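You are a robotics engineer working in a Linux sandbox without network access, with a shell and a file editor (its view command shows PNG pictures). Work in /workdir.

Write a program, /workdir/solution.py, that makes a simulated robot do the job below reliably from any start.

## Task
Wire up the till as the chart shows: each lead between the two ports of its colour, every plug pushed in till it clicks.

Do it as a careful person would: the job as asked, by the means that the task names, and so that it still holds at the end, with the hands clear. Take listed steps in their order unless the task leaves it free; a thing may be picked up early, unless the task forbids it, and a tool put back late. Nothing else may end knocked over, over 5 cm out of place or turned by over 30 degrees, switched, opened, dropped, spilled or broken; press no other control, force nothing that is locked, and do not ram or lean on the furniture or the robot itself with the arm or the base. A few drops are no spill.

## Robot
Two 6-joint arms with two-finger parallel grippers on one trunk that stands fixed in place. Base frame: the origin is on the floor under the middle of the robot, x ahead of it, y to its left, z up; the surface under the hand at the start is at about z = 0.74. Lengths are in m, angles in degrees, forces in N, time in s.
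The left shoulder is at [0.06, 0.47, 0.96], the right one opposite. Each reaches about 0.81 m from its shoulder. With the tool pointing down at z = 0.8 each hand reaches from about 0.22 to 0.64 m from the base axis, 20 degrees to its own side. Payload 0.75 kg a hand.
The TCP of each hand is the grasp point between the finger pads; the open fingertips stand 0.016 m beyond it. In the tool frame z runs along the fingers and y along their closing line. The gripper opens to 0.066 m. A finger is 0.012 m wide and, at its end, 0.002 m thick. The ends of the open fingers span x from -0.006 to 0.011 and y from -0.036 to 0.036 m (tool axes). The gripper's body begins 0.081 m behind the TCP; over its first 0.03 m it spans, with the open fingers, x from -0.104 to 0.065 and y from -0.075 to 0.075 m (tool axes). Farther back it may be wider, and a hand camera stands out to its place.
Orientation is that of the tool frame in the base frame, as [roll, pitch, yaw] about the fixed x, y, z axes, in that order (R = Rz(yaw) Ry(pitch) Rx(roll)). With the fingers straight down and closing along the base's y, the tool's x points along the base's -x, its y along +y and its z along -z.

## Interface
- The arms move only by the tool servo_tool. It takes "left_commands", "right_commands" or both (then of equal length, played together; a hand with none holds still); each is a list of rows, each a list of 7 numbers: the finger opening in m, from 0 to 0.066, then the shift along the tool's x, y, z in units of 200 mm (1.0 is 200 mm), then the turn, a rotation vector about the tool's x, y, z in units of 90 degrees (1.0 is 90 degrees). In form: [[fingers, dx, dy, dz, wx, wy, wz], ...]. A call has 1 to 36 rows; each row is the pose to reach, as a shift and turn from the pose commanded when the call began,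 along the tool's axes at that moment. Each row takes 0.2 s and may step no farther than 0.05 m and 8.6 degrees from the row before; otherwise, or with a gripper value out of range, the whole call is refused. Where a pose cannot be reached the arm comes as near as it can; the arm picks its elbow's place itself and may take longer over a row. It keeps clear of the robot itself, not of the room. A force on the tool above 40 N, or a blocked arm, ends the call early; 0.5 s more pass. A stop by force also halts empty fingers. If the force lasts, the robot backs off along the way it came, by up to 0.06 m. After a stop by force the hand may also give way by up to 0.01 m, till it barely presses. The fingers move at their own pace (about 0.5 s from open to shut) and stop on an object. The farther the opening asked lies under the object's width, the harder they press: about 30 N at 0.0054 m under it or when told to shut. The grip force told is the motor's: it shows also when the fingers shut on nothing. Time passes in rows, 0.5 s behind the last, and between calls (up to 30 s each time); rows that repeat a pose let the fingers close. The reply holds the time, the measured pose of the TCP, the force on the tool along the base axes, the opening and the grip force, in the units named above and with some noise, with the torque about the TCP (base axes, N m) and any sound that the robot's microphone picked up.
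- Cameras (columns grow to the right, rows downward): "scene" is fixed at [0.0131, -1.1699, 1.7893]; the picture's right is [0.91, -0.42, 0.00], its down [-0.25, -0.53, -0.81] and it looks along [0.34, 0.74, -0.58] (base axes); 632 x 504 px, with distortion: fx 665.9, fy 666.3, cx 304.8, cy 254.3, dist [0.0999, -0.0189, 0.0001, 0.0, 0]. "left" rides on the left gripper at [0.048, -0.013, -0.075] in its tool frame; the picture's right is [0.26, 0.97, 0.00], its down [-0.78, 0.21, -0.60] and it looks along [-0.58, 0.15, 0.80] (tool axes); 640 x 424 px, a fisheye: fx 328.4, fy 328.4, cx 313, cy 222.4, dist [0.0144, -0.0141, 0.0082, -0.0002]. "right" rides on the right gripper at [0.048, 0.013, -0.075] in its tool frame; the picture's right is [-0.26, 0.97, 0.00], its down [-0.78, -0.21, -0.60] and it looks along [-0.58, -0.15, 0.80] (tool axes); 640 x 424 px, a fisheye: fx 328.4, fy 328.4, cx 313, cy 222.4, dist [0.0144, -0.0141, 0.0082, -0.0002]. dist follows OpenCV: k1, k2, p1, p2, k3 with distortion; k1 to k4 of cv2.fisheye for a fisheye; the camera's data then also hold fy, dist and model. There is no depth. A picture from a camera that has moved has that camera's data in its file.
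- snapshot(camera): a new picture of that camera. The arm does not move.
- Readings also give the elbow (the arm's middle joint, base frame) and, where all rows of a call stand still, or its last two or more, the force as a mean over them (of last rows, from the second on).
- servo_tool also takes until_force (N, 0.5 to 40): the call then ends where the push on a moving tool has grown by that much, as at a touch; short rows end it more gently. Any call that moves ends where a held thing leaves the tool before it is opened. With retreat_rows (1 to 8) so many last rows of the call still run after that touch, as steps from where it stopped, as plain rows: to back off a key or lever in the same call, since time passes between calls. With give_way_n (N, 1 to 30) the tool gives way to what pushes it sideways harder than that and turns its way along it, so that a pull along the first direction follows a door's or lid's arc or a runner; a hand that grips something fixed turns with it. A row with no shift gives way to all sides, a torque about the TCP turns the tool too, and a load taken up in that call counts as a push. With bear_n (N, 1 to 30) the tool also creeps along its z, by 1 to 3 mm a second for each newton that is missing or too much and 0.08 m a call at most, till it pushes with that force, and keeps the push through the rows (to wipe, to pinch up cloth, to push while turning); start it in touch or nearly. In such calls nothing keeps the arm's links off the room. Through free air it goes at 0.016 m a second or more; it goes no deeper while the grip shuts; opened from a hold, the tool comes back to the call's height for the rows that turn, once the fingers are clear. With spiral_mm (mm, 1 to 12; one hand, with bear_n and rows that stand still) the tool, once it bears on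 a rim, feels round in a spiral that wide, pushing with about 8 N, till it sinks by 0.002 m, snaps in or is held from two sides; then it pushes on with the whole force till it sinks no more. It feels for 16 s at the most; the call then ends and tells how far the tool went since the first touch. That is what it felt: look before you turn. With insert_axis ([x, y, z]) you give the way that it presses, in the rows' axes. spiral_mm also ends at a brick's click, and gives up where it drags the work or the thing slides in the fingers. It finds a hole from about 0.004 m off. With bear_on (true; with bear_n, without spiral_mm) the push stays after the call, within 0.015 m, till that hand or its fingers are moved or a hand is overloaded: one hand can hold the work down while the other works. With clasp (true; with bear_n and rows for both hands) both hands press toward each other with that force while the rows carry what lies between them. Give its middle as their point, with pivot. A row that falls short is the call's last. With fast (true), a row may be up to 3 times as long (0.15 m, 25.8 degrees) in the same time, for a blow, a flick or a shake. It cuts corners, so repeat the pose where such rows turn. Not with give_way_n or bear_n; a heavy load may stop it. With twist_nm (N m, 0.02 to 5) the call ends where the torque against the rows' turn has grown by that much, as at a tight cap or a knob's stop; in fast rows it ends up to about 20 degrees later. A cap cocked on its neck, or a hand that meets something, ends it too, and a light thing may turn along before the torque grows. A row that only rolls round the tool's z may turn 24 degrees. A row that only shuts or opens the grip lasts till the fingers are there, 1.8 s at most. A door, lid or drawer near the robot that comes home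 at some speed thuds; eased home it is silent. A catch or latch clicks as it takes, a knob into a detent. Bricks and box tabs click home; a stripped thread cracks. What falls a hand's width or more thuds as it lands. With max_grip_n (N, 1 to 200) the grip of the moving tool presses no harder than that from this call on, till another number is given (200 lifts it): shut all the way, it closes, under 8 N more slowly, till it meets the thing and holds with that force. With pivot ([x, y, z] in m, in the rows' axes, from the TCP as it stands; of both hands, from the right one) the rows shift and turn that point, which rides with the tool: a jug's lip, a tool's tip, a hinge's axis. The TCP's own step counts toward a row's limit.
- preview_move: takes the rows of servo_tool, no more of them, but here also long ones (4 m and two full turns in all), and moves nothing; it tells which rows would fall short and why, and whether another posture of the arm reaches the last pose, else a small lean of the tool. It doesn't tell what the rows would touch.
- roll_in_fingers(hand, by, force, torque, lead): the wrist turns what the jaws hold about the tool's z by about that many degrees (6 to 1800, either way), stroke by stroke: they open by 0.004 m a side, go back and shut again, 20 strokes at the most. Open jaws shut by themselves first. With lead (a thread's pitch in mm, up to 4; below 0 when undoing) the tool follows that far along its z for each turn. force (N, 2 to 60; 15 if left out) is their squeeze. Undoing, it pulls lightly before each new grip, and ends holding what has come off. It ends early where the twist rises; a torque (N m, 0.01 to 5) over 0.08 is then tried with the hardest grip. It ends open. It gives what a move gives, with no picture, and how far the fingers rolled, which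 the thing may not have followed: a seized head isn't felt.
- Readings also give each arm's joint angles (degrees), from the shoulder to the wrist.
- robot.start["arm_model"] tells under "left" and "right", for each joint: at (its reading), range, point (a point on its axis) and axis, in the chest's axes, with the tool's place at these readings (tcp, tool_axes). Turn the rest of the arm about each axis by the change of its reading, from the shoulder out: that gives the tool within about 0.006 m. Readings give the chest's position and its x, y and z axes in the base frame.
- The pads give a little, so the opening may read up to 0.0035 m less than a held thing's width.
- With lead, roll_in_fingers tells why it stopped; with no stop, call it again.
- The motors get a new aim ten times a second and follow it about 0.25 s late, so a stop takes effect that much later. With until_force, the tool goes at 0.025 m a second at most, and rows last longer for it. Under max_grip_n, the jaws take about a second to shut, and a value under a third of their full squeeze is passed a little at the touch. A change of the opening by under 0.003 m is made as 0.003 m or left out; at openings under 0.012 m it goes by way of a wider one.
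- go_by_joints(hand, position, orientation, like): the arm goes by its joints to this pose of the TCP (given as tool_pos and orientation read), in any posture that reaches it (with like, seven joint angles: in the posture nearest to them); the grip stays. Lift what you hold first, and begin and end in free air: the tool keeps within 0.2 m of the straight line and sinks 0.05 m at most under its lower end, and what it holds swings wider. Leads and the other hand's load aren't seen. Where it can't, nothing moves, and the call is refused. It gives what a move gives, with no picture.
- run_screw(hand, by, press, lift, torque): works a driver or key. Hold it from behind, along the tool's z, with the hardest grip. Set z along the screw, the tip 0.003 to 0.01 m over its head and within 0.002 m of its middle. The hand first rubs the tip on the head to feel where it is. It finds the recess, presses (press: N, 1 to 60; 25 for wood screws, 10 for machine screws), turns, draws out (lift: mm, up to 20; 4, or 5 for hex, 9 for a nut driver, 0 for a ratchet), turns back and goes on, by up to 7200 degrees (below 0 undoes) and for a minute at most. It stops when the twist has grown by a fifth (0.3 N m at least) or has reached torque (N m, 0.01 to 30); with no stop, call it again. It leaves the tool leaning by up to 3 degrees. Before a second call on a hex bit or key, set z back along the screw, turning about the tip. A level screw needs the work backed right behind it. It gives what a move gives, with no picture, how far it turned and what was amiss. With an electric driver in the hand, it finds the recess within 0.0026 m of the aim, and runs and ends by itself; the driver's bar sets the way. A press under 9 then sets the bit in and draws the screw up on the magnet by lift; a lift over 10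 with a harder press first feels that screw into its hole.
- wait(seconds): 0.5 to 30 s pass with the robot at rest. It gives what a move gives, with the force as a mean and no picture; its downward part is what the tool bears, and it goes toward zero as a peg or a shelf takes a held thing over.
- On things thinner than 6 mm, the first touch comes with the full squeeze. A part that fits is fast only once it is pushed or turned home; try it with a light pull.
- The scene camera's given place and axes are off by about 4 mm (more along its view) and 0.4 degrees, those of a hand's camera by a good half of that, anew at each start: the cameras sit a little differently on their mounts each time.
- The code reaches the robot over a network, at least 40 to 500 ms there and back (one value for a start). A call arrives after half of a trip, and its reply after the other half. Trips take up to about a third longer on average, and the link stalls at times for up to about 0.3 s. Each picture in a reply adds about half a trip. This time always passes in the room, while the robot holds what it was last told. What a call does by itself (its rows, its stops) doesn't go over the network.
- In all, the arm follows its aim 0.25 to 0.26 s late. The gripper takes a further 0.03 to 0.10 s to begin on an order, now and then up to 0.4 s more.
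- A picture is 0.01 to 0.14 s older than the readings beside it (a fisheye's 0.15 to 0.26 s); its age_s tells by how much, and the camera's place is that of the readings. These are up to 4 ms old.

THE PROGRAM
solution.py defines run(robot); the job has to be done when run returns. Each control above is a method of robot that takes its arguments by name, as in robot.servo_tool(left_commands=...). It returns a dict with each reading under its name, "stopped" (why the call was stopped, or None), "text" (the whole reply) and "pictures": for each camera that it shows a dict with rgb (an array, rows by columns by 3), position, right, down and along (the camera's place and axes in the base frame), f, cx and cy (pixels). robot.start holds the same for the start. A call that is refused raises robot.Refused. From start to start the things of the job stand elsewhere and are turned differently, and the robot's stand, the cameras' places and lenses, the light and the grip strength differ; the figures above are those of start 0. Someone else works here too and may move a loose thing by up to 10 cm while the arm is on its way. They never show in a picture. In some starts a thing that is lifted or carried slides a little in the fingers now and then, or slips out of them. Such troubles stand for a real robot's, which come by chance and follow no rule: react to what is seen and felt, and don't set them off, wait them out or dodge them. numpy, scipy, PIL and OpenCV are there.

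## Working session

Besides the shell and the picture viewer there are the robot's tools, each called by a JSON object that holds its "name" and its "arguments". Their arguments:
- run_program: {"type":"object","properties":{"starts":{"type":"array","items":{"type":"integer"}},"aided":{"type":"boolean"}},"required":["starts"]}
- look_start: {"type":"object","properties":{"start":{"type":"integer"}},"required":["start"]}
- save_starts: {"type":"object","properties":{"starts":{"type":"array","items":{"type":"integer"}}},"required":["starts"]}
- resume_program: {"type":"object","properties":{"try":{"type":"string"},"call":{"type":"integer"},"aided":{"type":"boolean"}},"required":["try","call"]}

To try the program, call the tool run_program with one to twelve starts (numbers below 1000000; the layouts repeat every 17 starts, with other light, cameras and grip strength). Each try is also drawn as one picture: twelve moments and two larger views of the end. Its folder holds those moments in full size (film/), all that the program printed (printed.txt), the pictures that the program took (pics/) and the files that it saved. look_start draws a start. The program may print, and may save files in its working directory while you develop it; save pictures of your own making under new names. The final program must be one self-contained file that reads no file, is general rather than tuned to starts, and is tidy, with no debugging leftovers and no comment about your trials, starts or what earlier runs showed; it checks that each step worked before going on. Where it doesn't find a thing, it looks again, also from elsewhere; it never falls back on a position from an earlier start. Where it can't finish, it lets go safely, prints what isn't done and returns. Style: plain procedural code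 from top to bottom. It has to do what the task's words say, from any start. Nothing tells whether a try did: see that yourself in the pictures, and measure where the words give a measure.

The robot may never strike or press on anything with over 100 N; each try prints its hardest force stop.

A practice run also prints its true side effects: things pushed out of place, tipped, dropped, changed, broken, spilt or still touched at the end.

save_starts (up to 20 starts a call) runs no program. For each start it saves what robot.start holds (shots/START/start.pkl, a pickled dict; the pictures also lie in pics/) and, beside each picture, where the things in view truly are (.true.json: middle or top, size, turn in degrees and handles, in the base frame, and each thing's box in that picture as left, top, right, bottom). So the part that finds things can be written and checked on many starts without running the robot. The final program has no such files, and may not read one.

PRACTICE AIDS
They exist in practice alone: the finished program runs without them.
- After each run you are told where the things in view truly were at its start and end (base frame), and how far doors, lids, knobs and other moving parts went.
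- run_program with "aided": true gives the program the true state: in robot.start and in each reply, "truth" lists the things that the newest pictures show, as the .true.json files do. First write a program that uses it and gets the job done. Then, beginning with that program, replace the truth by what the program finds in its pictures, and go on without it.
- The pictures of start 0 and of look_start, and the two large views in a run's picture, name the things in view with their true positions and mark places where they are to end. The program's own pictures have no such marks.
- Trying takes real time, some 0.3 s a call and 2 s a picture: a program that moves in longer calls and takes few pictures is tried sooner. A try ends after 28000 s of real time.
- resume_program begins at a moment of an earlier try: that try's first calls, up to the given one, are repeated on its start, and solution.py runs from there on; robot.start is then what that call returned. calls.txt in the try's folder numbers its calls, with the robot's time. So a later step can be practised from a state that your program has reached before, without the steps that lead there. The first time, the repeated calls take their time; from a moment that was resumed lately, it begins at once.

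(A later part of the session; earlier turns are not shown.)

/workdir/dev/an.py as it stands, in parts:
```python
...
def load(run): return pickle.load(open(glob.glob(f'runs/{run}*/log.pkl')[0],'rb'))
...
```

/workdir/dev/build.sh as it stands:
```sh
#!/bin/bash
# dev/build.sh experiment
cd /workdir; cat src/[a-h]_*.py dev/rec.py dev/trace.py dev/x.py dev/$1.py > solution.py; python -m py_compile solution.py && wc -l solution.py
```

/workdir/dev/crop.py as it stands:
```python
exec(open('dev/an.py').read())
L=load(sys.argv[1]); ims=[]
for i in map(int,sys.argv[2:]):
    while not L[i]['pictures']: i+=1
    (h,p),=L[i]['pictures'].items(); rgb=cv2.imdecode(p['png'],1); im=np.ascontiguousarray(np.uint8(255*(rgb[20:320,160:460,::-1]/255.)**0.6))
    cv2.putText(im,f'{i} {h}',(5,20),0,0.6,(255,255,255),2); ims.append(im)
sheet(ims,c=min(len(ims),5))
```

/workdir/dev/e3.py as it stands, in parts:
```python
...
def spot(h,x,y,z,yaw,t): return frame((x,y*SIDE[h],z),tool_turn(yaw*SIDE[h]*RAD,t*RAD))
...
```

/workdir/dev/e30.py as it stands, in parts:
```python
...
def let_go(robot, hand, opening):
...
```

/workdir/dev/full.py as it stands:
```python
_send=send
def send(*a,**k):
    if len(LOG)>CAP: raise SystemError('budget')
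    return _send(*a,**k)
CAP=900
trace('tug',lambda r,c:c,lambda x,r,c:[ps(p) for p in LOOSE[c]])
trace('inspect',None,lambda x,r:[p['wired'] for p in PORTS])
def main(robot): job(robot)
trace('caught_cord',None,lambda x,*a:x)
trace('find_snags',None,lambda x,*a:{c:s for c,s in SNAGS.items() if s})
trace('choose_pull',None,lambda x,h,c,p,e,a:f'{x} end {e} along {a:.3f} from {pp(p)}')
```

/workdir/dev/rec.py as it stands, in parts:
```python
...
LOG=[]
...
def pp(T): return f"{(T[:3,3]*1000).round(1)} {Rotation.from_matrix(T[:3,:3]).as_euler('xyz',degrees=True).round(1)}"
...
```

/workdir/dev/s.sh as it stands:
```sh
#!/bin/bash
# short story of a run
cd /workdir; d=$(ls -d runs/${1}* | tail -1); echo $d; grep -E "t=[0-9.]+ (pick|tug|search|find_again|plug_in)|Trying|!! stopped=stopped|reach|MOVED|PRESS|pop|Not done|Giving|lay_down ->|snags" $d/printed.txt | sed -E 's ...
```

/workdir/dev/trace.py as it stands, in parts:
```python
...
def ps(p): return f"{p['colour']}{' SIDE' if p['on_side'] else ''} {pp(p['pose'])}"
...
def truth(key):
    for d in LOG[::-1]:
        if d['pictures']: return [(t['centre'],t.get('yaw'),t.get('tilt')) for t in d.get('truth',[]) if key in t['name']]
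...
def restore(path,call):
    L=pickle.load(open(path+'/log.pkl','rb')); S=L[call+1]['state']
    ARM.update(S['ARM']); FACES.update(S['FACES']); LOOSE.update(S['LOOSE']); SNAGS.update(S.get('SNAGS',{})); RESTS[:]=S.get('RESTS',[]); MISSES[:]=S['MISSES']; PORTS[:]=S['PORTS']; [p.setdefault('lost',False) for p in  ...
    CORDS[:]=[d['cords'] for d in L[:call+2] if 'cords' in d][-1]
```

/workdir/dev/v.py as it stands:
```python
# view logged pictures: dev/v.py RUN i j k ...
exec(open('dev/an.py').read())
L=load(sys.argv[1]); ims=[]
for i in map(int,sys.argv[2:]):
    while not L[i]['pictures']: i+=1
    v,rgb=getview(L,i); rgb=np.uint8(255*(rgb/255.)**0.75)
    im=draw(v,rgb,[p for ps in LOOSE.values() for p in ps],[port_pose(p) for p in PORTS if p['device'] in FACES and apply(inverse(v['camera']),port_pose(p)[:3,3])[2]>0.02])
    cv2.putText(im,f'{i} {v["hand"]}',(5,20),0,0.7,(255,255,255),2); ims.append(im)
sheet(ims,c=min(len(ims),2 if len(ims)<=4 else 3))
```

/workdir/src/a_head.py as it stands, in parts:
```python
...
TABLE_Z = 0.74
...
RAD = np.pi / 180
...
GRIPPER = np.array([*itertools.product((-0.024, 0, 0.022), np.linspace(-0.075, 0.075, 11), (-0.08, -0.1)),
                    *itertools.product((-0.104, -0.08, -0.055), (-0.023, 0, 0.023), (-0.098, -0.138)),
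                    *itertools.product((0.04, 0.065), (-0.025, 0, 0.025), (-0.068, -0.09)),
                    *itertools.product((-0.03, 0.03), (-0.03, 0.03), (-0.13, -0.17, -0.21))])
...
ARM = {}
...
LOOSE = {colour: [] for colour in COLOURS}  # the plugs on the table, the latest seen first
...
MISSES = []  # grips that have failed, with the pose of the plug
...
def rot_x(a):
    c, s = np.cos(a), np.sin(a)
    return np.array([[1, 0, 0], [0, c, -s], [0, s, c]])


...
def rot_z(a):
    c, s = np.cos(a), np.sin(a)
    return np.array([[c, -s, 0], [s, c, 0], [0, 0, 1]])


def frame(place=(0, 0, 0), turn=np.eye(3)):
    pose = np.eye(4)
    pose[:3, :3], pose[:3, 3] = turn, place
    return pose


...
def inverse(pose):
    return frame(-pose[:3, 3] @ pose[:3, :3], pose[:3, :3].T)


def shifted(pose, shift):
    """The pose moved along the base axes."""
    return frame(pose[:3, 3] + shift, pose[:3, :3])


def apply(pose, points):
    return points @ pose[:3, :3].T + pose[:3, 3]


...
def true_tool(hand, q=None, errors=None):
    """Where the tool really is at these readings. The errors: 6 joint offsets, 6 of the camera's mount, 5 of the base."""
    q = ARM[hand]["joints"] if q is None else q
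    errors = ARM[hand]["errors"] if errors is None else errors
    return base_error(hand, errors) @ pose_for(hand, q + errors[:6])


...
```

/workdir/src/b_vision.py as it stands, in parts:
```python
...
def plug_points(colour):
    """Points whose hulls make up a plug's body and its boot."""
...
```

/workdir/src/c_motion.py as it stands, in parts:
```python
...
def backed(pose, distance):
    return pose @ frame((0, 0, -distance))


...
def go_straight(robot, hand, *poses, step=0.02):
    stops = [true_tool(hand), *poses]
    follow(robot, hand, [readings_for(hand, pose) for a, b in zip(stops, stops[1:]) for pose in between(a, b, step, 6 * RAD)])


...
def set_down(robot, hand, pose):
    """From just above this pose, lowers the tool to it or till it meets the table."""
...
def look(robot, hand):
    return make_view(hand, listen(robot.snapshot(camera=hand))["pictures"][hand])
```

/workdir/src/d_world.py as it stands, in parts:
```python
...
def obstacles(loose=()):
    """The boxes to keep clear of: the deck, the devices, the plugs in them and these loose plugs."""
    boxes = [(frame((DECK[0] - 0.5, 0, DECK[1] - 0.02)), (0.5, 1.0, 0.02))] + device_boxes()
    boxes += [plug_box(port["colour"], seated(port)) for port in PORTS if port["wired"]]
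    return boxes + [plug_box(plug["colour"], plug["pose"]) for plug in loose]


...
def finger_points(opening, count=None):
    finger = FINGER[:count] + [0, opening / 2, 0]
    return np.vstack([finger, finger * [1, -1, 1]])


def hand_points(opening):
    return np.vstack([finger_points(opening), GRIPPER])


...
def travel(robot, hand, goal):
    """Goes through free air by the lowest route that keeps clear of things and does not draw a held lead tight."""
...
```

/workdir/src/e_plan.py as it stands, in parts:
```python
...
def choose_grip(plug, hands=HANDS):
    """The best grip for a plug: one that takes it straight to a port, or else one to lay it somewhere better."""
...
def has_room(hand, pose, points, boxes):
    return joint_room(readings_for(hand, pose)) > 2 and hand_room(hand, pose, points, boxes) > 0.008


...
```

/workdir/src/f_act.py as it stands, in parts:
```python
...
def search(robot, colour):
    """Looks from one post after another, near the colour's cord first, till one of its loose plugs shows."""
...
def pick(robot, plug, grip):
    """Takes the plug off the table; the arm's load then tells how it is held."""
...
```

{"name": "resume_program", "arguments": {"try": "045_start2", "call": 428, "aided": true}}

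```text
start 2: the program ran to its end; ended at 986 s after 52 calls; force stops 0; side effects: till blue lead b is still touched; till blue lead is still touched; picture: runs/068_start2/film.png
truly, at the start (base frame, m): yellow lead middle [0.303, 0.096, 0.743]; yellow plug middle [0.338, -0.047, 0.746], turned -157.0 degrees; yellow plug middle [0.382, -0.028, 0.746], turned -157.0 degrees; red lead middle [0.325, 0.211, 0.744]; red plug middle [0.223, 0.107, 0.747], turned 145.0 degrees; red plug middle [0.263, 0.079, 0.748], turned 142.0 degrees; blue lead middle [0.324, -0.272, 0.745]; blue plug middle [0.211, -0.171, 0.747], turned 42.0 degrees; blue plug middle [0.248, -0.16, 0.749], turned 156.0 degrees; green lead middle [0.28, -0.256, 0.743]; green plug middle [0.346, -0.127, 0.746], turned -37.0 degrees; green plug middle [0.393, -0.163, 0.746], turned -39.0 degrees; till computer middle [0.54, -0.14, 0.868], turned -90.0 degrees; receipt printer middle [0.512, 0.083, 0.807], turned -95.0 degrees; cash drawer middle [0.544, 0.341, 0.785], turned -79.0 degrees; counter scale middle [0.503, -0.384, 0.788], turned -92.0 degrees
truly, at the end (base frame, m): yellow lead middle [0.272, 0.165, 0.756]; yellow plug middle [0.414, 0.136, 0.785], turned -91.0 degrees; yellow plug middle [0.408, 0.227, 0.785], turned -78.0 degrees; red lead middle [0.264, 0.179, 0.753]; red plug middle [0.187, 0.07, 0.747], turned -177.0 degrees; red plug middle [0.411, 0.087, 0.785], turned -93.0 degrees; blue lead middle [0.274, 0.081, 0.764]; blue plug middle [0.408, 0.038, 0.784], turned -97.0 degrees; blue plug middle [0.335, -0.038, 0.772], turned 66.0 degrees; green lead middle [0.269, -0.252, 0.76]; green plug middle [0.424, -0.21, 0.785], turned -90.0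 degrees; green plug middle [0.389, -0.325, 0.784], turned -93.0 degrees; receipt printer middle [0.516, 0.082, 0.807], turned -93.0 degrees; till computer middle [0.54, -0.14, 0.868], turned -90.0 degrees; cash drawer middle [0.544, 0.341, 0.785], turned -79.0 degrees; counter scale middle [0.503, -0.384, 0.788], turned -92.0 degrees
56.4] rim 0.078 [([0.408, 0.038, 0.784], -97.0, 92), ([0.276, -0.13, 0.748], 65.0, 90)]
[4]    sight -> blue SIDE [ 269.3 -133.7  746.9] [ 86.8  -1.1 -54.8] rim 0.067 [([0.408, 0.038, 0.784], -97.0, 92), ([0.276, -0.13, 0.748], 65.0, 90)]
[12]    caught_cord -> False
w 0.0127 [-19.    0.   12.4] [ -63.2    0.9 -179.5] 12
[310.5 -30.5 757.1] [ 132.    -0.7 -179.2] [329.2 -21.  748.6] [164.8   0.5  -0.2]
at 18 [311.1 -28.8 756.4] [ 131.5   -1.  -179.4] [-0.07  1.15  6.34] [([0.408, 0.038, 0.784], -97.0, 92), ([0.336, -0.015, 0.75], -91.0, 85)]
open 0.013 20 [310.8 -29.2 756.2] [ 131.8   -0.6 -179.2] [([0.408, 0.038, 0.784], -97.0, 92), ([0.339, -0.017, 0.748], -75.0, 90)]
open 0.018 22 [310.8 -28.1 757.8] [ 131.7   -0.8 -179.4] [([0.408, 0.038, 0.784], -97.0, 92), ([0.339, -0.017, 0.748], -75.0, 90)]
back 25 [([0.408, 0.038, 0.784], -97.0, 92), ([0.339, -0.017, 0.748], -75.0, 90)] ['blue SIDE [334.1 -19.6 747.7] [87.8 -0.4 -8.1]']
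later 27 [([0.408, 0.038, 0.784], -97.0, 92), ([0.339, -0.017, 0.748], -75.0, 90)] ['blue SIDE [334.4 -19.4 747.7] [88.4  0.6 -7.3]']
trouble {'hand': 'right', 'tilt': 0, 'lean': 30, 'reverse': False, 'along': -0.022, 'spare': 0.008, 'port': None} 3.2437726019611035
[29]    sight -> blue SIDE [334.8 -19.1 748.7] [89.9  1.3 -7.2] rim 0.079 [([0.408, 0.038, 0.784], -97.0, 92), ([0.339, -0.017, 0.748], -75.0, 90)]
[31]    sight -> blue SIDE [333.8 -19.4 749.9] [89.3  0.1 -7.2] rim 0.068 [([0.408, 0.038, 0.784], -97.0, 92), ([0.339, -0.017, 0.748], -75.0, 90)]
[37]    caught_cord -> False
w 0.0065 [-19.    0.   11.8] [-120.7   -0.1 -179.9] 37
[330.6 -65.7 756.1] [-132.     0.1 -139.9] [350.9 -60.2 748.2] [11.3 -0.1 40. ]
at 43 [331.7 -65.  755.7] [-131.9    0.5 -139.7] [ -3.55 -11.73   8.37] [([0.408, 0.038, 0.784], -97.0, 92), ([0.361, -0.057, 0.749], 130.0, 93)]
open 0.013 45 [332.1 -65.7 756.4] [-131.7    0.1 -140.1] [([0.408, 0.038, 0.784], -97.0, 92), ([0.367, -0.068, 0.751], 93.0, 89)]
open 0.018 47 [332.8 -66.2 757.6] [-131.4    0.  -140.1] [([0.408, 0.038, 0.784], -97.0, 92), ([0.367, -0.068, 0.75], 92.0, 89)]
back 50 [([0.408, 0.038, 0.784], -97.0, 92), ([0.336, -0.039, 0.773], 66.0, 65)] []
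later 52 [([0.408, 0.038, 0.784], -97.0, 92), ([0.335, -0.038, 0.772], 66.0, 65)] []
Traceback (most recent call last):
  File "solution.py", line 1685, in run
    try: main(Rec(robot))
         ~~~~^^^^^^^^^^^^
  File "solution.py", line 1779, in main
    plug=LOOSE['blue'][0]
         ~~~~~~~~~~~~~^^^
IndexError: list index out of range
```

```bash
cd /workdir && grep -vE "sight ->|caught_cord" runs/068*/printed.txt | cut -c1-250
```

```text
trouble {'hand': 'left', 'tilt': 0, 'lean': 30, 'reverse': False, 'along': -0.022, 'spare': 0.008, 'port': None} inf
trouble {'hand': 'right', 'tilt': 0, 'lean': -30, 'reverse': False, 'along': -0.022, 'spare': 0.008, 'port': None} 0.0
w 0.0127 [-19.    0.   12.4] [ -63.2    0.9 -179.5] 12
[310.5 -30.5 757.1] [ 132.    -0.7 -179.2] [329.2 -21.  748.6] [164.8   0.5  -0.2]
at 18 [311.1 -28.8 756.4] [ 131.5   -1.  -179.4] [-0.07  1.15  6.34] [([0.408, 0.038, 0.784], -97.0, 92), ([0.336, -0.015, 0.75], -91.0, 85)]
open 0.013 20 [310.8 -29.2 756.2] [ 131.8   -0.6 -179.2] [([0.408, 0.038, 0.784], -97.0, 92), ([0.339, -0.017, 0.748], -75.0, 90)]
open 0.018 22 [310.8 -28.1 757.8] [ 131.7   -0.8 -179.4] [([0.408, 0.038, 0.784], -97.0, 92), ([0.339, -0.017, 0.748], -75.0, 90)]
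back 25 [([0.408, 0.038, 0.784], -97.0, 92), ([0.339, -0.017, 0.748], -75.0, 90)] ['blue SIDE [334.1 -19.6 747.7] [87.8 -0.4 -8.1]']
later 27 [([0.408, 0.038, 0.784], -97.0, 92), ([0.339, -0.017, 0.748], -75.0, 90)] ['blue SIDE [334.4 -19.4 747.7] [88.4  0.6 -7.3]']
trouble {'hand': 'right', 'tilt': 0, 'lean': 30, 'reverse': False, 'along': -0.022, 'spare': 0.008, 'port': None} 3.2437726019611035
w 0.0065 [-19.    0.   11.8] [-120.7   -0.1 -179.9] 37
[330.6 -65.7 756.1] [-132.     0.1 -139.9] [350.9 -60.2 748.2] [11.3 -0.1 40. ]
at 43 [331.7 -65.  755.7] [-131.9    0.5 -139.7] [ -3.55 -11.73   8.37] [([0.408, 0.038, 0.784], -97.0, 92), ([0.361, -0.057, 0.749], 130.0, 93)]
open 0.013 45 [332.1 -65.7 756.4] [-131.7    0.1 -140.1] [([0.408, 0.038, 0.784], -97.0, 92), ([0.367, -0.068, 0.751], 93.0, 89)]
open 0.018 47 [332.8 -66.2 757.6] [-131.4    0.  -140.1] [([0.408, 0.038, 0.784], -97.0, 92), ([0.367, -0.068, 0.75], 92.0, 89)]
back 50 [([0.408, 0.038, 0.784], -97.0, 92), ([0.336, -0.039, 0.773], 66.0, 65)] []
later 52 [([0.408, 0.038, 0.784], -97.0, 92), ([0.335, -0.038, 0.772], 66.0, 65)] []
Traceback (most recent call last):
  File "solution.py", line 1685, in run
    try: main(Rec(robot))
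         ~~~~^^^^^^^^^^^^
  File "solution.py", line 1779, in main
    plug=LOOSE['blue'][0]
         ~~~~~~~~~~~~~^^^
IndexError: list index out of range
```

```bash
cd /workdir && python dev/crop.py 068 12 18 20 22 25 37 43 45 47 50
```

```text
(no output)
```

View /workdir/out/a.png

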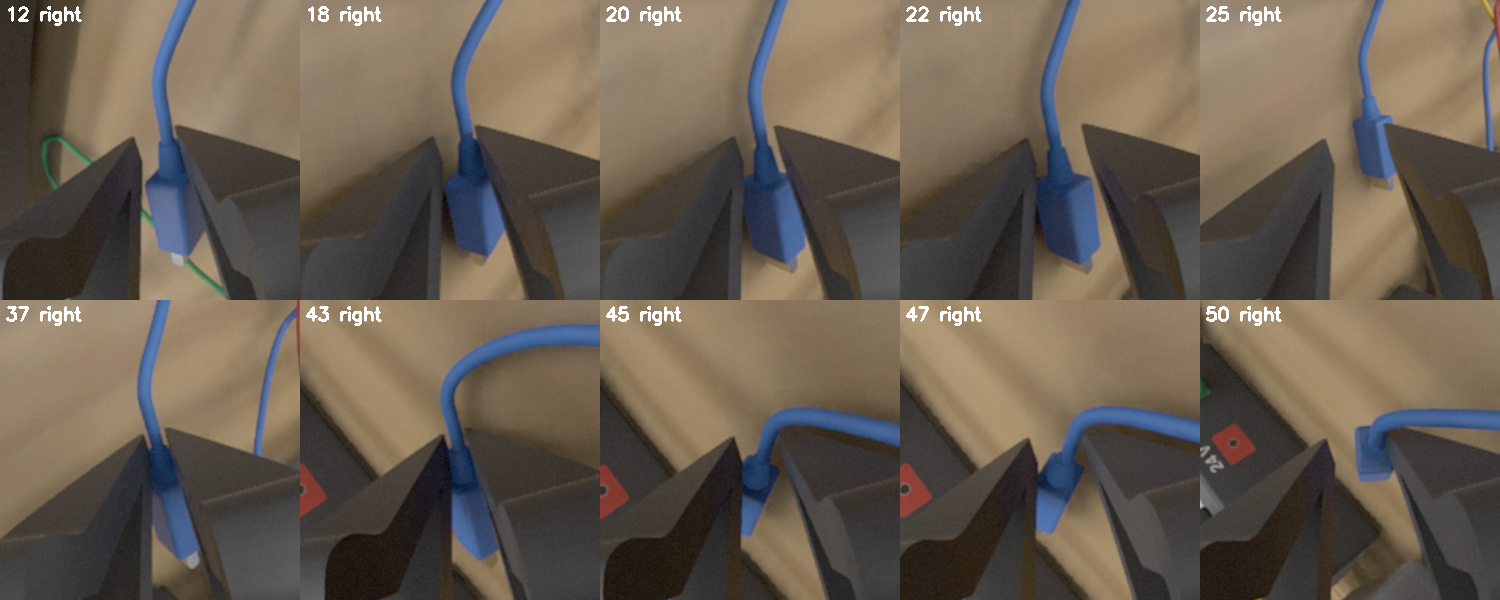

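```bash
cd /workdir && python dev/v.py 064 135 136 137 138 290 292 && ls runs/064_start2/film | head -20
```

```text
00_0s.png
01_49s.png
02_120s.png
03_215s.png
04_346s.png
05_539s.png
06_742s.png
07_1018s.png
08_1269s.png
09_1562s.png
10_1831s.png
11_2140s.png
```

View /workdir/out/a.png

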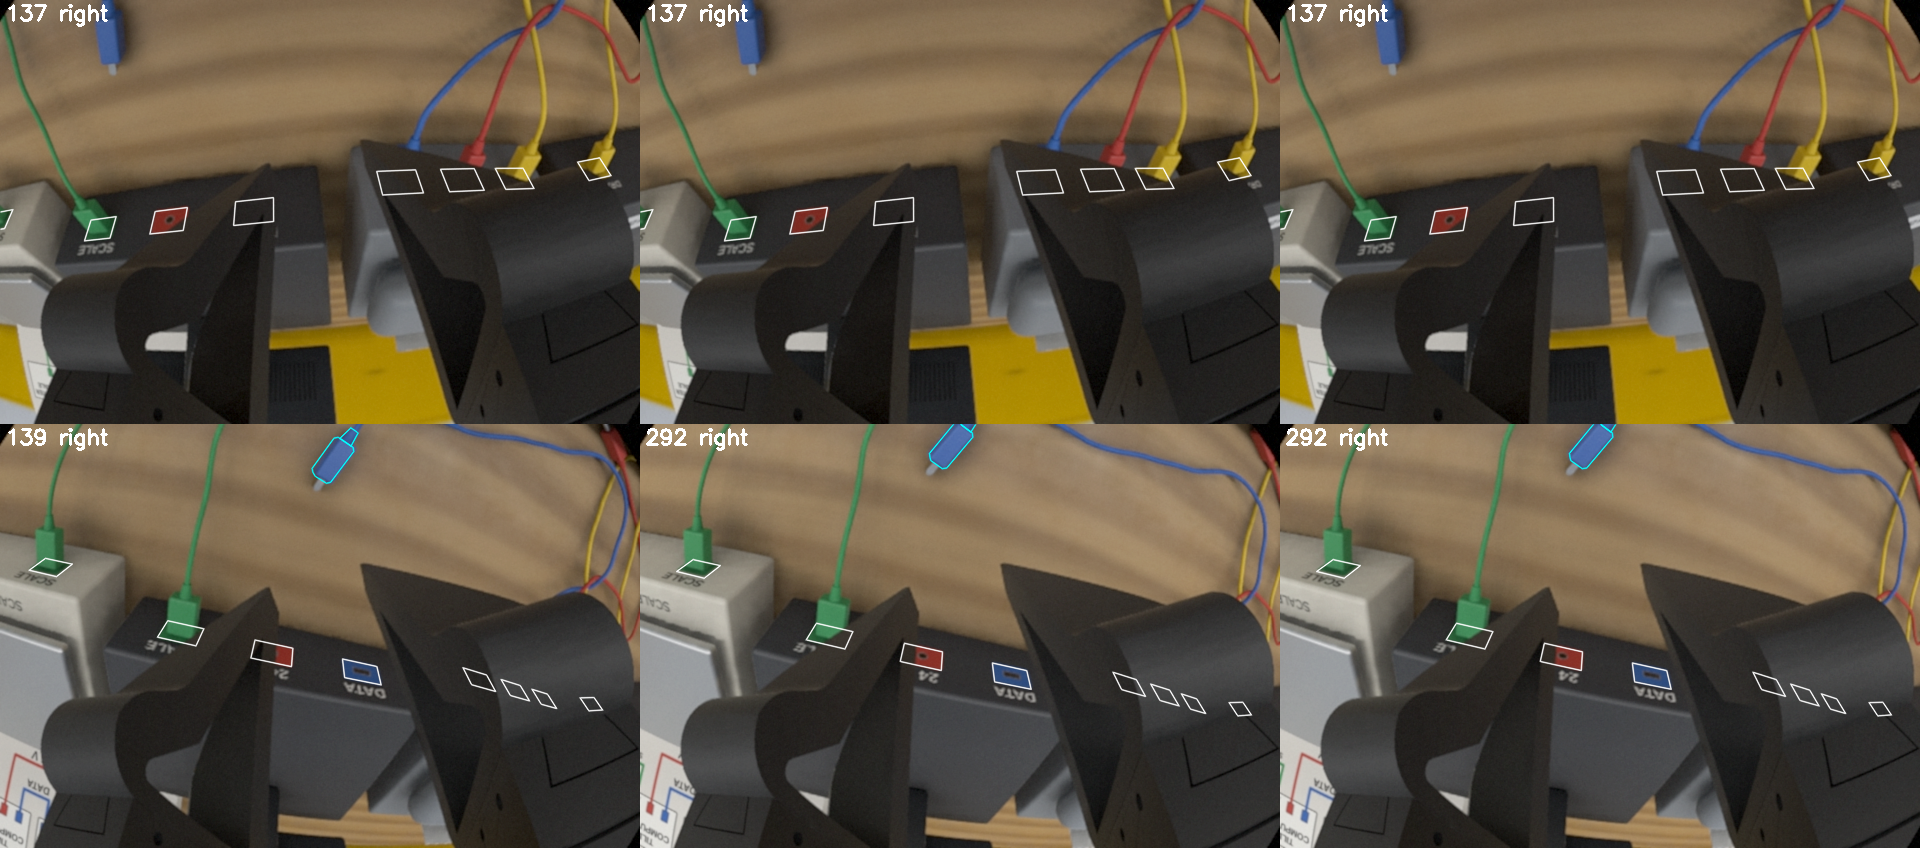

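```bash
cd /workdir && cat > dev/e32.py <<'EOF'
exec(open('/workdir/dev/full.py').read())
def pop():
    L=open('/workdir/dev/queue.txt').read().strip().split('\n'); open('/workdir/dev/queue.txt','w').write('\n'.join(L[1:])+'\n'); print('VARIANT',L[0]); return eval('dict('+L[0]+')')
_gp=grasp_pose
SH=[0.0]
def grasp_pose(plug,grip): return shifted(_gp(plug,grip),(0,0,SH[0]))
def tool_at_rest(colour, held, spot, roll):
    pose = frame([spot[0], spot[1], TABLE_Z], rot_z(spot[2]) @ rot_x(roll)) @ inverse(held)
    lowest = min(apply(pose, finger_points(0.012))[:, 2].min(), apply(pose, GRIPPER)[:, 2].min() - 0.008,
                 apply(pose @ held, plug_points(colour)[0])[:, 2].min())
    return shifted(pose, (0, 0, TABLE_Z + 0.0005 - lowest))
def main(robot):
    V=pop(); restore('/workdir/runs/045_start2',428); MISSES.clear(); SH[0]=V.get('shallow',0.0)
    for x,y,yaw,lean,high in V['to']:
        if not LOOSE['blue']: search(robot,'blue')
        plug=LOOSE['blue'][0]; grip=choose_grip(plug,[V.get('hand','right')]); pick(robot,plug,grip); hand=grip['hand']; arm=ARM[hand]; held=arm['load']['pose']
        if not arm['load']['on_side']: print('FLAT'); return
        side=np.sign((true_tool(hand)@held)[2,1])*np.pi/2; best=(-99,None)
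        for dx,dy,da in itertools.product((0,0.02,0.04,0.06),(0,0.02,-0.02),(0,15,-15,30,-30)):
            rest=tool_at_rest('blue',held,(x+dx,y+dy,(yaw+da)*RAD),lean*RAD+side)
            if all(has_room(hand,v,hand_points(0.03),obstacles()) for v in (rest,backed(rest,0.05),shifted(rest,(0,0,0.05)))):
                best=max(best,(-dx*100-abs(dy)*100-abs(da)*0.3,rest),key=lambda b:b[0])
        rest=best[1]
        if rest is None: print('no room'); return
        print('REST',pp(rest@held))
        if high: travel(robot,hand,shifted(rest,(0,0,high)))
        travel(robot,hand,shifted(rest,(0,0,0.045))); go_straight(robot,hand,shifted(rest,(0,0,0.005)),step=0.012); set_down(robot,hand,shifted(rest,(0,0,-0.001)))
        look(robot,hand); print('at',len(LOG)-1,ARM[hand]['force'],truth('blue plug'))
        let_go(robot,hand,0.029); print('RESULT',len(LOG)-1,truth('blue plug'),[ps(p) for p in LOOSE['blue']])
EOF
cat > dev/queue.txt <<'EOF'
shallow=0.005,to=[(0.32,-0.28,-85,0,0),(0.32,-0.28,-85,-48,0),(0.32,-0.28,-85,48,0),(0.33,-0.1,-30,-48,0.2),(0.33,-0.1,-30,48,0.2)]
EOF
dev/build.sh e32
```

```text
1795 solution.py
```

{"name": "resume_program", "arguments": {"try": "045_start2", "call": 428, "aided": true}}

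```text
start 2: the program ran to its end; ended at 956 s after 32 calls; force stops 0; side effects: till blue lead b is still touched; picture: runs/069_start2/film.png
truly, at the start (base frame, m): yellow lead middle [0.303, 0.096, 0.743]; yellow plug middle [0.338, -0.047, 0.746], turned -157.0 degrees; yellow plug middle [0.382, -0.028, 0.746], turned -157.0 degrees; red lead middle [0.325, 0.211, 0.744]; red plug middle [0.223, 0.107, 0.747], turned 145.0 degrees; red plug middle [0.263, 0.079, 0.748], turned 142.0 degrees; blue lead middle [0.324, -0.272, 0.745]; blue plug middle [0.211, -0.171, 0.747], turned 42.0 degrees; blue plug middle [0.248, -0.16, 0.749], turned 156.0 degrees; green lead middle [0.28, -0.256, 0.743]; green plug middle [0.346, -0.127, 0.746], turned -37.0 degrees; green plug middle [0.393, -0.163, 0.746], turned -39.0 degrees; till computer middle [0.54, -0.14, 0.868], turned -90.0 degrees; receipt printer middle [0.512, 0.083, 0.807], turned -95.0 degrees; cash drawer middle [0.544, 0.341, 0.785], turned -79.0 degrees; counter scale middle [0.503, -0.384, 0.788], turned -92.0 degrees
truly, at the end (base frame, m): yellow lead middle [0.274, 0.155, 0.757]; yellow plug middle [0.414, 0.136, 0.785], turned -91.0 degrees; yellow plug middle [0.408, 0.227, 0.785], turned -78.0 degrees; red lead middle [0.264, 0.168, 0.754]; red plug middle [0.411, 0.086, 0.785], turned -92.0 degrees; blue lead middle [0.286, 0.001, 0.776]; blue plug middle [0.408, 0.038, 0.784], turned -97.0 degrees; blue plug middle [0.314, -0.207, 0.804], turned -60.0 degrees; green lead middle [0.27, -0.244, 0.76]; green plug middle [0.424, -0.21, 0.785], turned -91.0 degrees; green plug middle [0.389, -0.325, 0.784], turned -93.0 degrees; till computer middle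 [0.54, -0.14, 0.868], turned -90.0 degrees; counter scale middle [0.503, -0.384, 0.788], turned -92.0 degrees; cash drawer middle [0.544, 0.341, 0.785], turned -79.0 degrees; receipt printer middle [0.516, 0.082, 0.807], turned -93.0 degrees
VARIANT shallow=0.005,to=[(0.32,-0.28,-85,0,0),(0.32,-0.28,-85,-48,0),(0.32,-0.28,-85,48,0),(0.33,-0.1,-30,-48,0.2),(0.33,-0.1,-30,48,0.2)]
[0] t=897.6 pick blue SIDE [ 269.5 -131.2  748.4] [ 90.1  -0.3 -55. ] right t0 l0 a-4 s14 -> None 3.5
[2]    sight -> blue SIDE [ 270.  -132.9  747.5] [ 89.7  -2.2 -55.3] rim 0.085 [([0.408, 0.038, 0.784], -97.0, 92), ([0.276, -0.13, 0.748], 65.0, 90)]
[4]    sight -> blue SIDE [ 269.6 -132.6  748.3] [ 88.7  -0.3 -55.5] rim 0.083 [([0.408, 0.038, 0.784], -97.0, 92), ([0.276, -0.13, 0.748], 65.0, 90)]
[10]    caught_cord -> False
[10]    check_load -> True [-0.6  0.6 11.9] tilt -0.1 side True firm False w 0.0118
[10]    pick -> [-0.6  0.6 11.9] tilt -0.1 side True firm True w 0.0118
REST [ 320. -260.  749.] [ 90.   0. -70.]
at 14 [3.24 1.55 4.56] [([0.408, 0.038, 0.784], -97.0, 92), ([0.328, -0.255, 0.749], -40.0, 90)]
RESULT 18 [([0.408, 0.038, 0.784], -97.0, 92), ([0.313, -0.21, 0.749], 28.0, 89)] []
[18] t=921.8 search blue
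[21] t=932.9 pick blue SIDE [ 306.3 -217.5  747. ] [ 74.4   0.3 -52.4] right t15 l0 a9 s14 -> None 7.2
[24]    sight -> blue SIDE [ 306.1 -213.1  749.1] [ 87.9  -0.  -50.7] rim 0.082 [([0.408, 0.038, 0.784], -97.0, 92), ([0.313, -0.21, 0.749], 28.0, 89)]
[26]    sight -> blue SIDE [ 306.1 -213.1  749.3] [ 87.2   0.5 -51. ] rim 0.082 [([0.408, 0.038, 0.784], -97.0, 92), ([0.313, -0.21, 0.749], 28.0, 89)]
[32]    caught_cord -> False
[32]    check_load -> True [12.9  0.3 13.5] tilt 8.1 side True firm False w 0.0118
[32]    pick -> [12.9  0.3 13.5] tilt 8.1 side True firm True w 0.0118
no room
```

```bash
cd /workdir && grep -vE "sight ->|caught_cord|check_load" runs/069*/printed.txt | cut -c1-250
```

```text
VARIANT shallow=0.005,to=[(0.32,-0.28,-85,0,0),(0.32,-0.28,-85,-48,0),(0.32,-0.28,-85,48,0),(0.33,-0.1,-30,-48,0.2),(0.33,-0.1,-30,48,0.2)]
[0] t=897.6 pick blue SIDE [ 269.5 -131.2  748.4] [ 90.1  -0.3 -55. ] right t0 l0 a-4 s14 -> None 3.5
[10]    pick -> [-0.6  0.6 11.9] tilt -0.1 side True firm True w 0.0118
REST [ 320. -260.  749.] [ 90.   0. -70.]
at 14 [3.24 1.55 4.56] [([0.408, 0.038, 0.784], -97.0, 92), ([0.328, -0.255, 0.749], -40.0, 90)]
RESULT 18 [([0.408, 0.038, 0.784], -97.0, 92), ([0.313, -0.21, 0.749], 28.0, 89)] []
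[18] t=921.8 search blue
[21] t=932.9 pick blue SIDE [ 306.3 -217.5  747. ] [ 74.4   0.3 -52.4] right t15 l0 a9 s14 -> None 7.2
[32]    pick -> [12.9  0.3 13.5] tilt 8.1 side True firm True w 0.0118
no room
```

```bash
cd /workdir && ls -d runs/*start2 runs/*start19* 2>/dev/null | tr '\n' ' '; dev/s.sh 044_start2 0 9999 200 | grep -E "blue" | head -30; echo; sed -n 1,14p runs/045_start2/printed.txt | cut -c1-150; dev/s.sh 044_start10 380 520 220
```

```text
runs/044_start2 runs/045_start2 runs/064_start2 runs/065_start2 runs/066_start2 runs/067_start2 runs/068_start2 runs/069_start2 [180] lay_down -> ['red [257. 79.2 747.9] [5.9 -1.4 -125.8]', 'red [216.8 108. 746.1] [-1.2 -0.3 -125.4]', 'blue [203.3 -170.9 746.5] [-0.7 -0.3 131. ]', 'green [333.7 -117.4 746.4] [-3.8 -0.4 28. ]']
[235] pick blue [203.3 -170.9 746.5] [-0.7 -0.3 131. ] right t30 l10 a-4 s14 -> till 0.8
[244] pick blue SIDE [216.1 -175.1 749.4] [89.7 2.8 92.3] right t0 l38 a-4 s8 -> None 6.2
Not done: the blue port of the printer has no plug.
Not done: the blue port of the till has no plug.

[26]    find_snags -> {}
[26]    survey -> left [ 0.8  0.2  0.2 -1.3  0.7  4.3] [ 1.   0.  -7.7] [-0.05  0.05 -0.01] [-0.2  0.5  1.6] [ 0.17 -0.29] | right [ 0.3 -0.1  0.2 -1.
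      cash drawer [400.8 312.1 785.3] [ 0.   0.  10.9]
      printer [416.7  88.7 785.3] [ 0.   0.  -4.8]
      till [ 431.9 -142.1  785.3] [ 0.   0.  -0.2]
      scale [ 397.4 -384.3  785.3] [ 0.   0.  -1.9]
      yellow [330.5 -46.5 749. ] [ -5.2   0.1 -67.2]
      yellow [374.8 -28.2 748.8] [ -1.9  -0.8 -66.8]
      red [256.6  79.5 747.8] [   6.3   -1.1 -125.6]
      red [216.4 107.8 746.2] [  -0.4   -0.5 -125.5]
      blue SIDE [ 241.1 -160.4  747.3] [ 84.5  -1.2 139.3]
      blue [ 203.1 -171.   746.6] [ -0.1  -0.3 131.2]
      green [ 340.9 -130.9  743.8] [-2.8  2.9 50.5]
      green [ 388.5 -162.1  744.8] [-3.8 -2.5 50.5]
runs/044_start10
[396] PRESS scale green right 1.8(3.0) 3.2(5.0) 3.6(5.0) 4.7(6.0) 5.6(6.0) 6.4(6.0) 7.4(6.0) [7.4 0. -0.9] [-2. -0. -2.] 10 => True
[402] pick yellow SIDE [301.9 117.9 748.9] [89.9 -0.5 -46.4] left t0 l0 a-4 s14 -> None 3.5
  X the yellow plug is not where it was.
[405] search yellow
[407] pick yellow SIDE [315.8 66.7 748.9] [90.7 1.4 -18.4] right t-20 l38 a-4 s8 -> None 6.6
 [421] !! stopped=stopped in row 5 (right hand): the force on the tool passed its limit at 40 N (the readings are from after the stop); the commanded pose is now the measured one heard=None ['stopped in row 5 (right hand
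  X the right arm was held up.
 [422] !! stopped=stopped in row 5 (right hand): the force on the tool passed its limit at 40 N (the readings are from after the stop); the commanded pose is now the measured one heard=None ['stopped in row 5 (right hand
  X the right arm was held up.
 [423] !! stopped=stopped in row 5 (right hand): the force on the tool passed its limit at 40 N (the readings are from after the stop); the commanded pose is now the measured one heard=None ['stopped in row 5 (right hand
  X the right arm was held up.
 [424] !! stopped=stopped in row 5 (right hand): the force on the tool passed its limit at 40 N (the readings are from after the stop); the commanded pose is now the measured one heard=None ['stopped in row 5 (right hand
  X the right arm was held up.
[431] lay_down -> []
[431] search yellow
[434] pick yellow [346. 36.4 743.8] [-0.5 0.4 6.6] left t40 l0 a3 s14 -> cash drawer 0.8
 [435] !! stopped=None heard=None ["left hand out of reach, approached as far as the arm can: row 10 (row 10: the arm would meet the robot's body; short by 0.003 m and 1.0 degrees)"]
  X the left arm was held up.
[435] pick yellow [346. 36.4 743.8] [-0.5 0.4 6.6] left t40 l0 a3 s14 -> cash drawer 0.8
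 [449] !! stopped=stopped in row 3 (left hand): the force on the tool passed its limit at 40 N (the readings are from after the stop); the commanded pose is now the measured one heard=None ['stopped in row 3 (left hand):
  X the left arm was held up.
 [454] !! stopped=stopped in row 6 (left hand): the force on the tool passed its limit at 40 N (the readings are from after the stop); the commanded pose is now the measured one heard=None ['stopped in row 6 (left hand):
  X the left arm was held up.
 [459] !! stopped=stopped in row 6 (left hand): the force on the tool passed its limit at 40 N (the readings are from after the stop); the commanded pose is now the measured one heard=None ['stopped in row 6 (left hand):
  X the left arm was held up.
 [464] !! stopped=stopped in row 6 (left hand): the force on the tool passed its limit at 40 N (the readings are from after the stop); the commanded pose is now the measured one heard=None ['stopped in row 6 (left hand):
  X the left arm was held up.
 [469] !! stopped=stopped in row 6 (left hand): the force on the tool passed its limit at 40 N (the readings are from after the stop); the commanded pose is now the measured one heard=None ['stopped in row 6 (left hand):
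  X the left arm was held up.
 [474] !! stopped=stopped in row 6 (left hand): the force on the tool passed its limit at 40 N (the readings are from after the stop); the commanded pose is now the measured one heard=None ['stopped in row 6 (left hand):
  X the left arm was held up.
 [479] !! stopped=stopped in row 6 (left hand): the force on the tool passed its limit at 40 N (the readings are from after the stop); the commanded pose is now the measured one heard=None ['stopped in row 6 (left hand):
  X the left arm was held up.
 [485] !! stopped=stopped in row 2 (left hand): the force on the tool passed its limit at 46 N (the readings are from after the stop); the commanded pose is now the measured one heard=None ['stopped in row 2 (left hand):
  X the left arm was held up.
 [491] !! stopped=stopped in row 2 (left hand): the force on the tool passed its limit at 45 N (the readings are from after the stop); the commanded pose is now the measured one heard=None ['stopped in row 2 (left hand):
  X the left arm was held up.
 [497] !! stopped=stopped in row 3 (left hand): the force on the tool passed its limit at 41 N (the readings are from after the stop); the commanded pose is now the measured one heard=None ['stopped in row 3 (left hand):
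  X the left arm was held up.
 [503] !! stopped=stopped in row 3 (left hand): the force on the tool passed its limit at 42 N (the readings are from after the stop); the commanded pose is now the measured one heard=None ['stopped in row 3 (left hand):
  X the left arm was held up.
 [509] !! stopped=stopped in row 2 (left hand): the force on the tool passed its limit at 40 N (the readings are from after the stop); the commanded pose is now the measured one heard=None ['stopped in row 2 (left hand):
  X the left arm was held up.
 [515] !! stopped=stopped in row 2 (left hand): the force on the tool passed its limit at 40 N (the readings are from after the stop); the commanded pose is now the measured one heard=None ['stopped in row 2 (left hand):
  X the left arm was held up.
```

```bash
cd /workdir && ls shots | head -30 | tr '\n' ' '; python - <<'EOF'
import json,glob
for s in range(17):
    seen={}
    for f in glob.glob(f'/workdir/shots/{s}/pics/*.true.json'):
        d=json.load(open(f)); d=d if isinstance(d,list) else d.get('things',d)
        for t in d:
            if 'plug' in t['name']: seen[(t['name'],tuple(t['centre']))]=(t.get('yaw'),t.get('tilt'))
    print(s,' | '.join(f"{k[0][:3]} {k[1][0]:.2f},{k[1][1]:.2f},{k[1][2]*1000-740:.0f} {v[0]:.0f}" for k,v in sorted(seen.items())))
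EOF
```

```text
0 1 10 11 12 13 14 15 16 2 3 4 5 6 7 8 9 0 blu 0.26,-0.09,6 -1 | blu 0.31,-0.09,6 -1 | gre 0.28,-0.01,6 26 | gre 0.32,0.01,6 26 | red 0.34,0.20,6 174 | red 0.39,0.20,6 175 | yel 0.41,0.10,6 164 | yel 0.45,0.09,6 164
1 blu 0.23,-0.12,6 -5 | blu 0.28,-0.13,6 -5 | gre 0.41,-0.20,6 -12 | gre 0.46,-0.21,6 -12 | red 0.27,0.04,7 168 | red 0.32,0.05,6 171 | yel 0.35,-0.08,6 -160 | yel 0.39,-0.06,6 -171
2 blu 0.21,-0.17,7 42 | blu 0.25,-0.16,9 156 | gre 0.35,-0.13,6 -37 | gre 0.39,-0.16,6 -39 | red 0.22,0.11,7 145 | red 0.26,0.08,8 142 | yel 0.34,-0.05,6 -157 | yel 0.38,-0.03,6 -157
3 blu 0.28,-0.19,6 -16 | blu 0.33,-0.21,6 -16 | gre 0.30,-0.11,6 18 | gre 0.35,-0.10,6 18 | red 0.28,-0.02,6 -178 | red 0.33,-0.02,6 -178 | yel 0.37,0.07,6 158 | yel 0.42,0.05,6 158
4 blu 0.30,-0.10,6 15 | blu 0.35,-0.08,6 25 | gre 0.41,-0.21,9 -1 | gre 0.43,-0.20,6 3 | red 0.24,0.02,6 159 | red 0.28,0.00,6 159 | yel 0.40,-0.00,6 151 | yel 0.44,-0.03,6 151
5 blu 0.27,-0.05,6 1 | blu 0.32,-0.05,6 1 | gre 0.40,-0.17,6 12 | gre 0.45,-0.16,6 12 | red 0.31,0.13,6 154 | red 0.35,0.10,6 154 | yel 0.46,0.01,6 157 | yel 0.50,-0.01,6 157
6 blu 0.45,-0.02,6 -35 | blu 0.49,-0.05,6 -35 | gre 0.33,-0.06,7 34 | gre 0.37,-0.03,7 33 | red 0.30,0.10,6 -159 | red 0.35,0.11,6 -159 | yel 0.43,0.13,6 173 | yel 0.48,0.13,6 173
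7 blu 0.24,-0.05,6 -4 | blu 0.29,-0.06,6 -4 | gre 0.34,-0.07,6 0 | gre 0.39,-0.07,6 0 | red 0.23,0.05,6 -172 | red 0.28,0.06,6 -172 | yel 0.34,0.00,6 -173 | yel 0.39,0.01,6 -173
8 blu 0.26,-0.12,6 15 | blu 0.31,-0.11,6 15 | gre 0.39,-0.14,6 15 | gre 0.43,-0.13,6 15 | red 0.28,0.04,6 160 | red 0.32,0.03,6 160 | yel 0.37,-0.00,6 157 | yel 0.42,-0.02,6 157
9 blu 0.23,-0.06,6 -6 | blu 0.28,-0.07,6 -6 | gre 0.39,-0.17,6 -15 | gre 0.43,-0.18,6 -15 | red 0.28,0.15,6 157 | red 0.32,0.13,6 157 | yel 0.35,0.02,6 148 | yel 0.39,-0.00,6 148
10 blu 0.28,-0.28,6 -28 | blu 0.32,-0.30,6 -23 | gre 0.28,-0.19,10 -31 | gre 0.34,-0.23,10 -40 | red 0.29,-0.02,6 148 | red 0.33,-0.04,6 148 | yel 0.40,-0.09,6 151 | yel 0.44,-0.12,6 151
11 blu 0.30,-0.10,6 2 | blu 0.33,-0.12,6 7 | gre 0.40,-0.11,6 -22 | gre 0.44,-0.14,6 -16 | red 0.28,0.19,6 157 | red 0.33,0.17,6 157 | yel 0.43,0.11,6 155 | yel 0.47,0.09,6 155
12 blu 0.33,-0.22,6 -6 | blu 0.38,-0.23,6 -6 | gre 0.44,-0.07,6 -32 | gre 0.48,-0.10,6 -32 | red 0.33,-0.09,6 -167 | red 0.38,-0.08,6 -167 | yel 0.40,0.02,6 -155 | yel 0.44,0.04,6 -155
13 blu 0.31,-0.20,6 20 | blu 0.36,-0.18,6 26 | gre 0.43,-0.22,7 -27 | gre 0.46,-0.25,7 -41 | red 0.33,-0.08,6 163 | red 0.38,-0.08,6 167 | yel 0.43,0.03,7 -150 | yel 0.48,0.05,6 -147
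14 blu 0.23,-0.06,6 16 | blu 0.27,-0.05,6 16 | gre 0.32,-0.04,6 5 | gre 0.37,-0.04,6 5 | red 0.19,0.09,6 176 | red 0.24,0.08,6 176 | yel 0.34,0.09,6 -174 | yel 0.39,0.10,6 -174
15 blu 0.27,-0.15,6 -9 | blu 0.32,-0.16,6 -9 | gre 0.45,-0.09,6 -30 | gre 0.49,-0.12,6 -30 | red 0.27,0.02,6 -173 | red 0.32,0.03,6 -173 | yel 0.46,0.07,6 -168 | yel 0.50,0.07,6 -168
16 blu 0.32,-0.03,6 -23 | blu 0.36,-0.05,6 -23 | gre 0.42,-0.07,6 3 | gre 0.47,-0.06,6 3 | red 0.31,0.07,6 163 | red 0.35,0.05,6 163 | yel 0.45,0.19,6 171 | yel 0.50,0.18,6 171
```

```bash
cd /workdir && python dev/v.py 045_start2 2 4 8 12 && cp out/a.png out/b.png && python dev/v.py 045_start2 106 108 109 145 256 258
```

```text
(no output)
```

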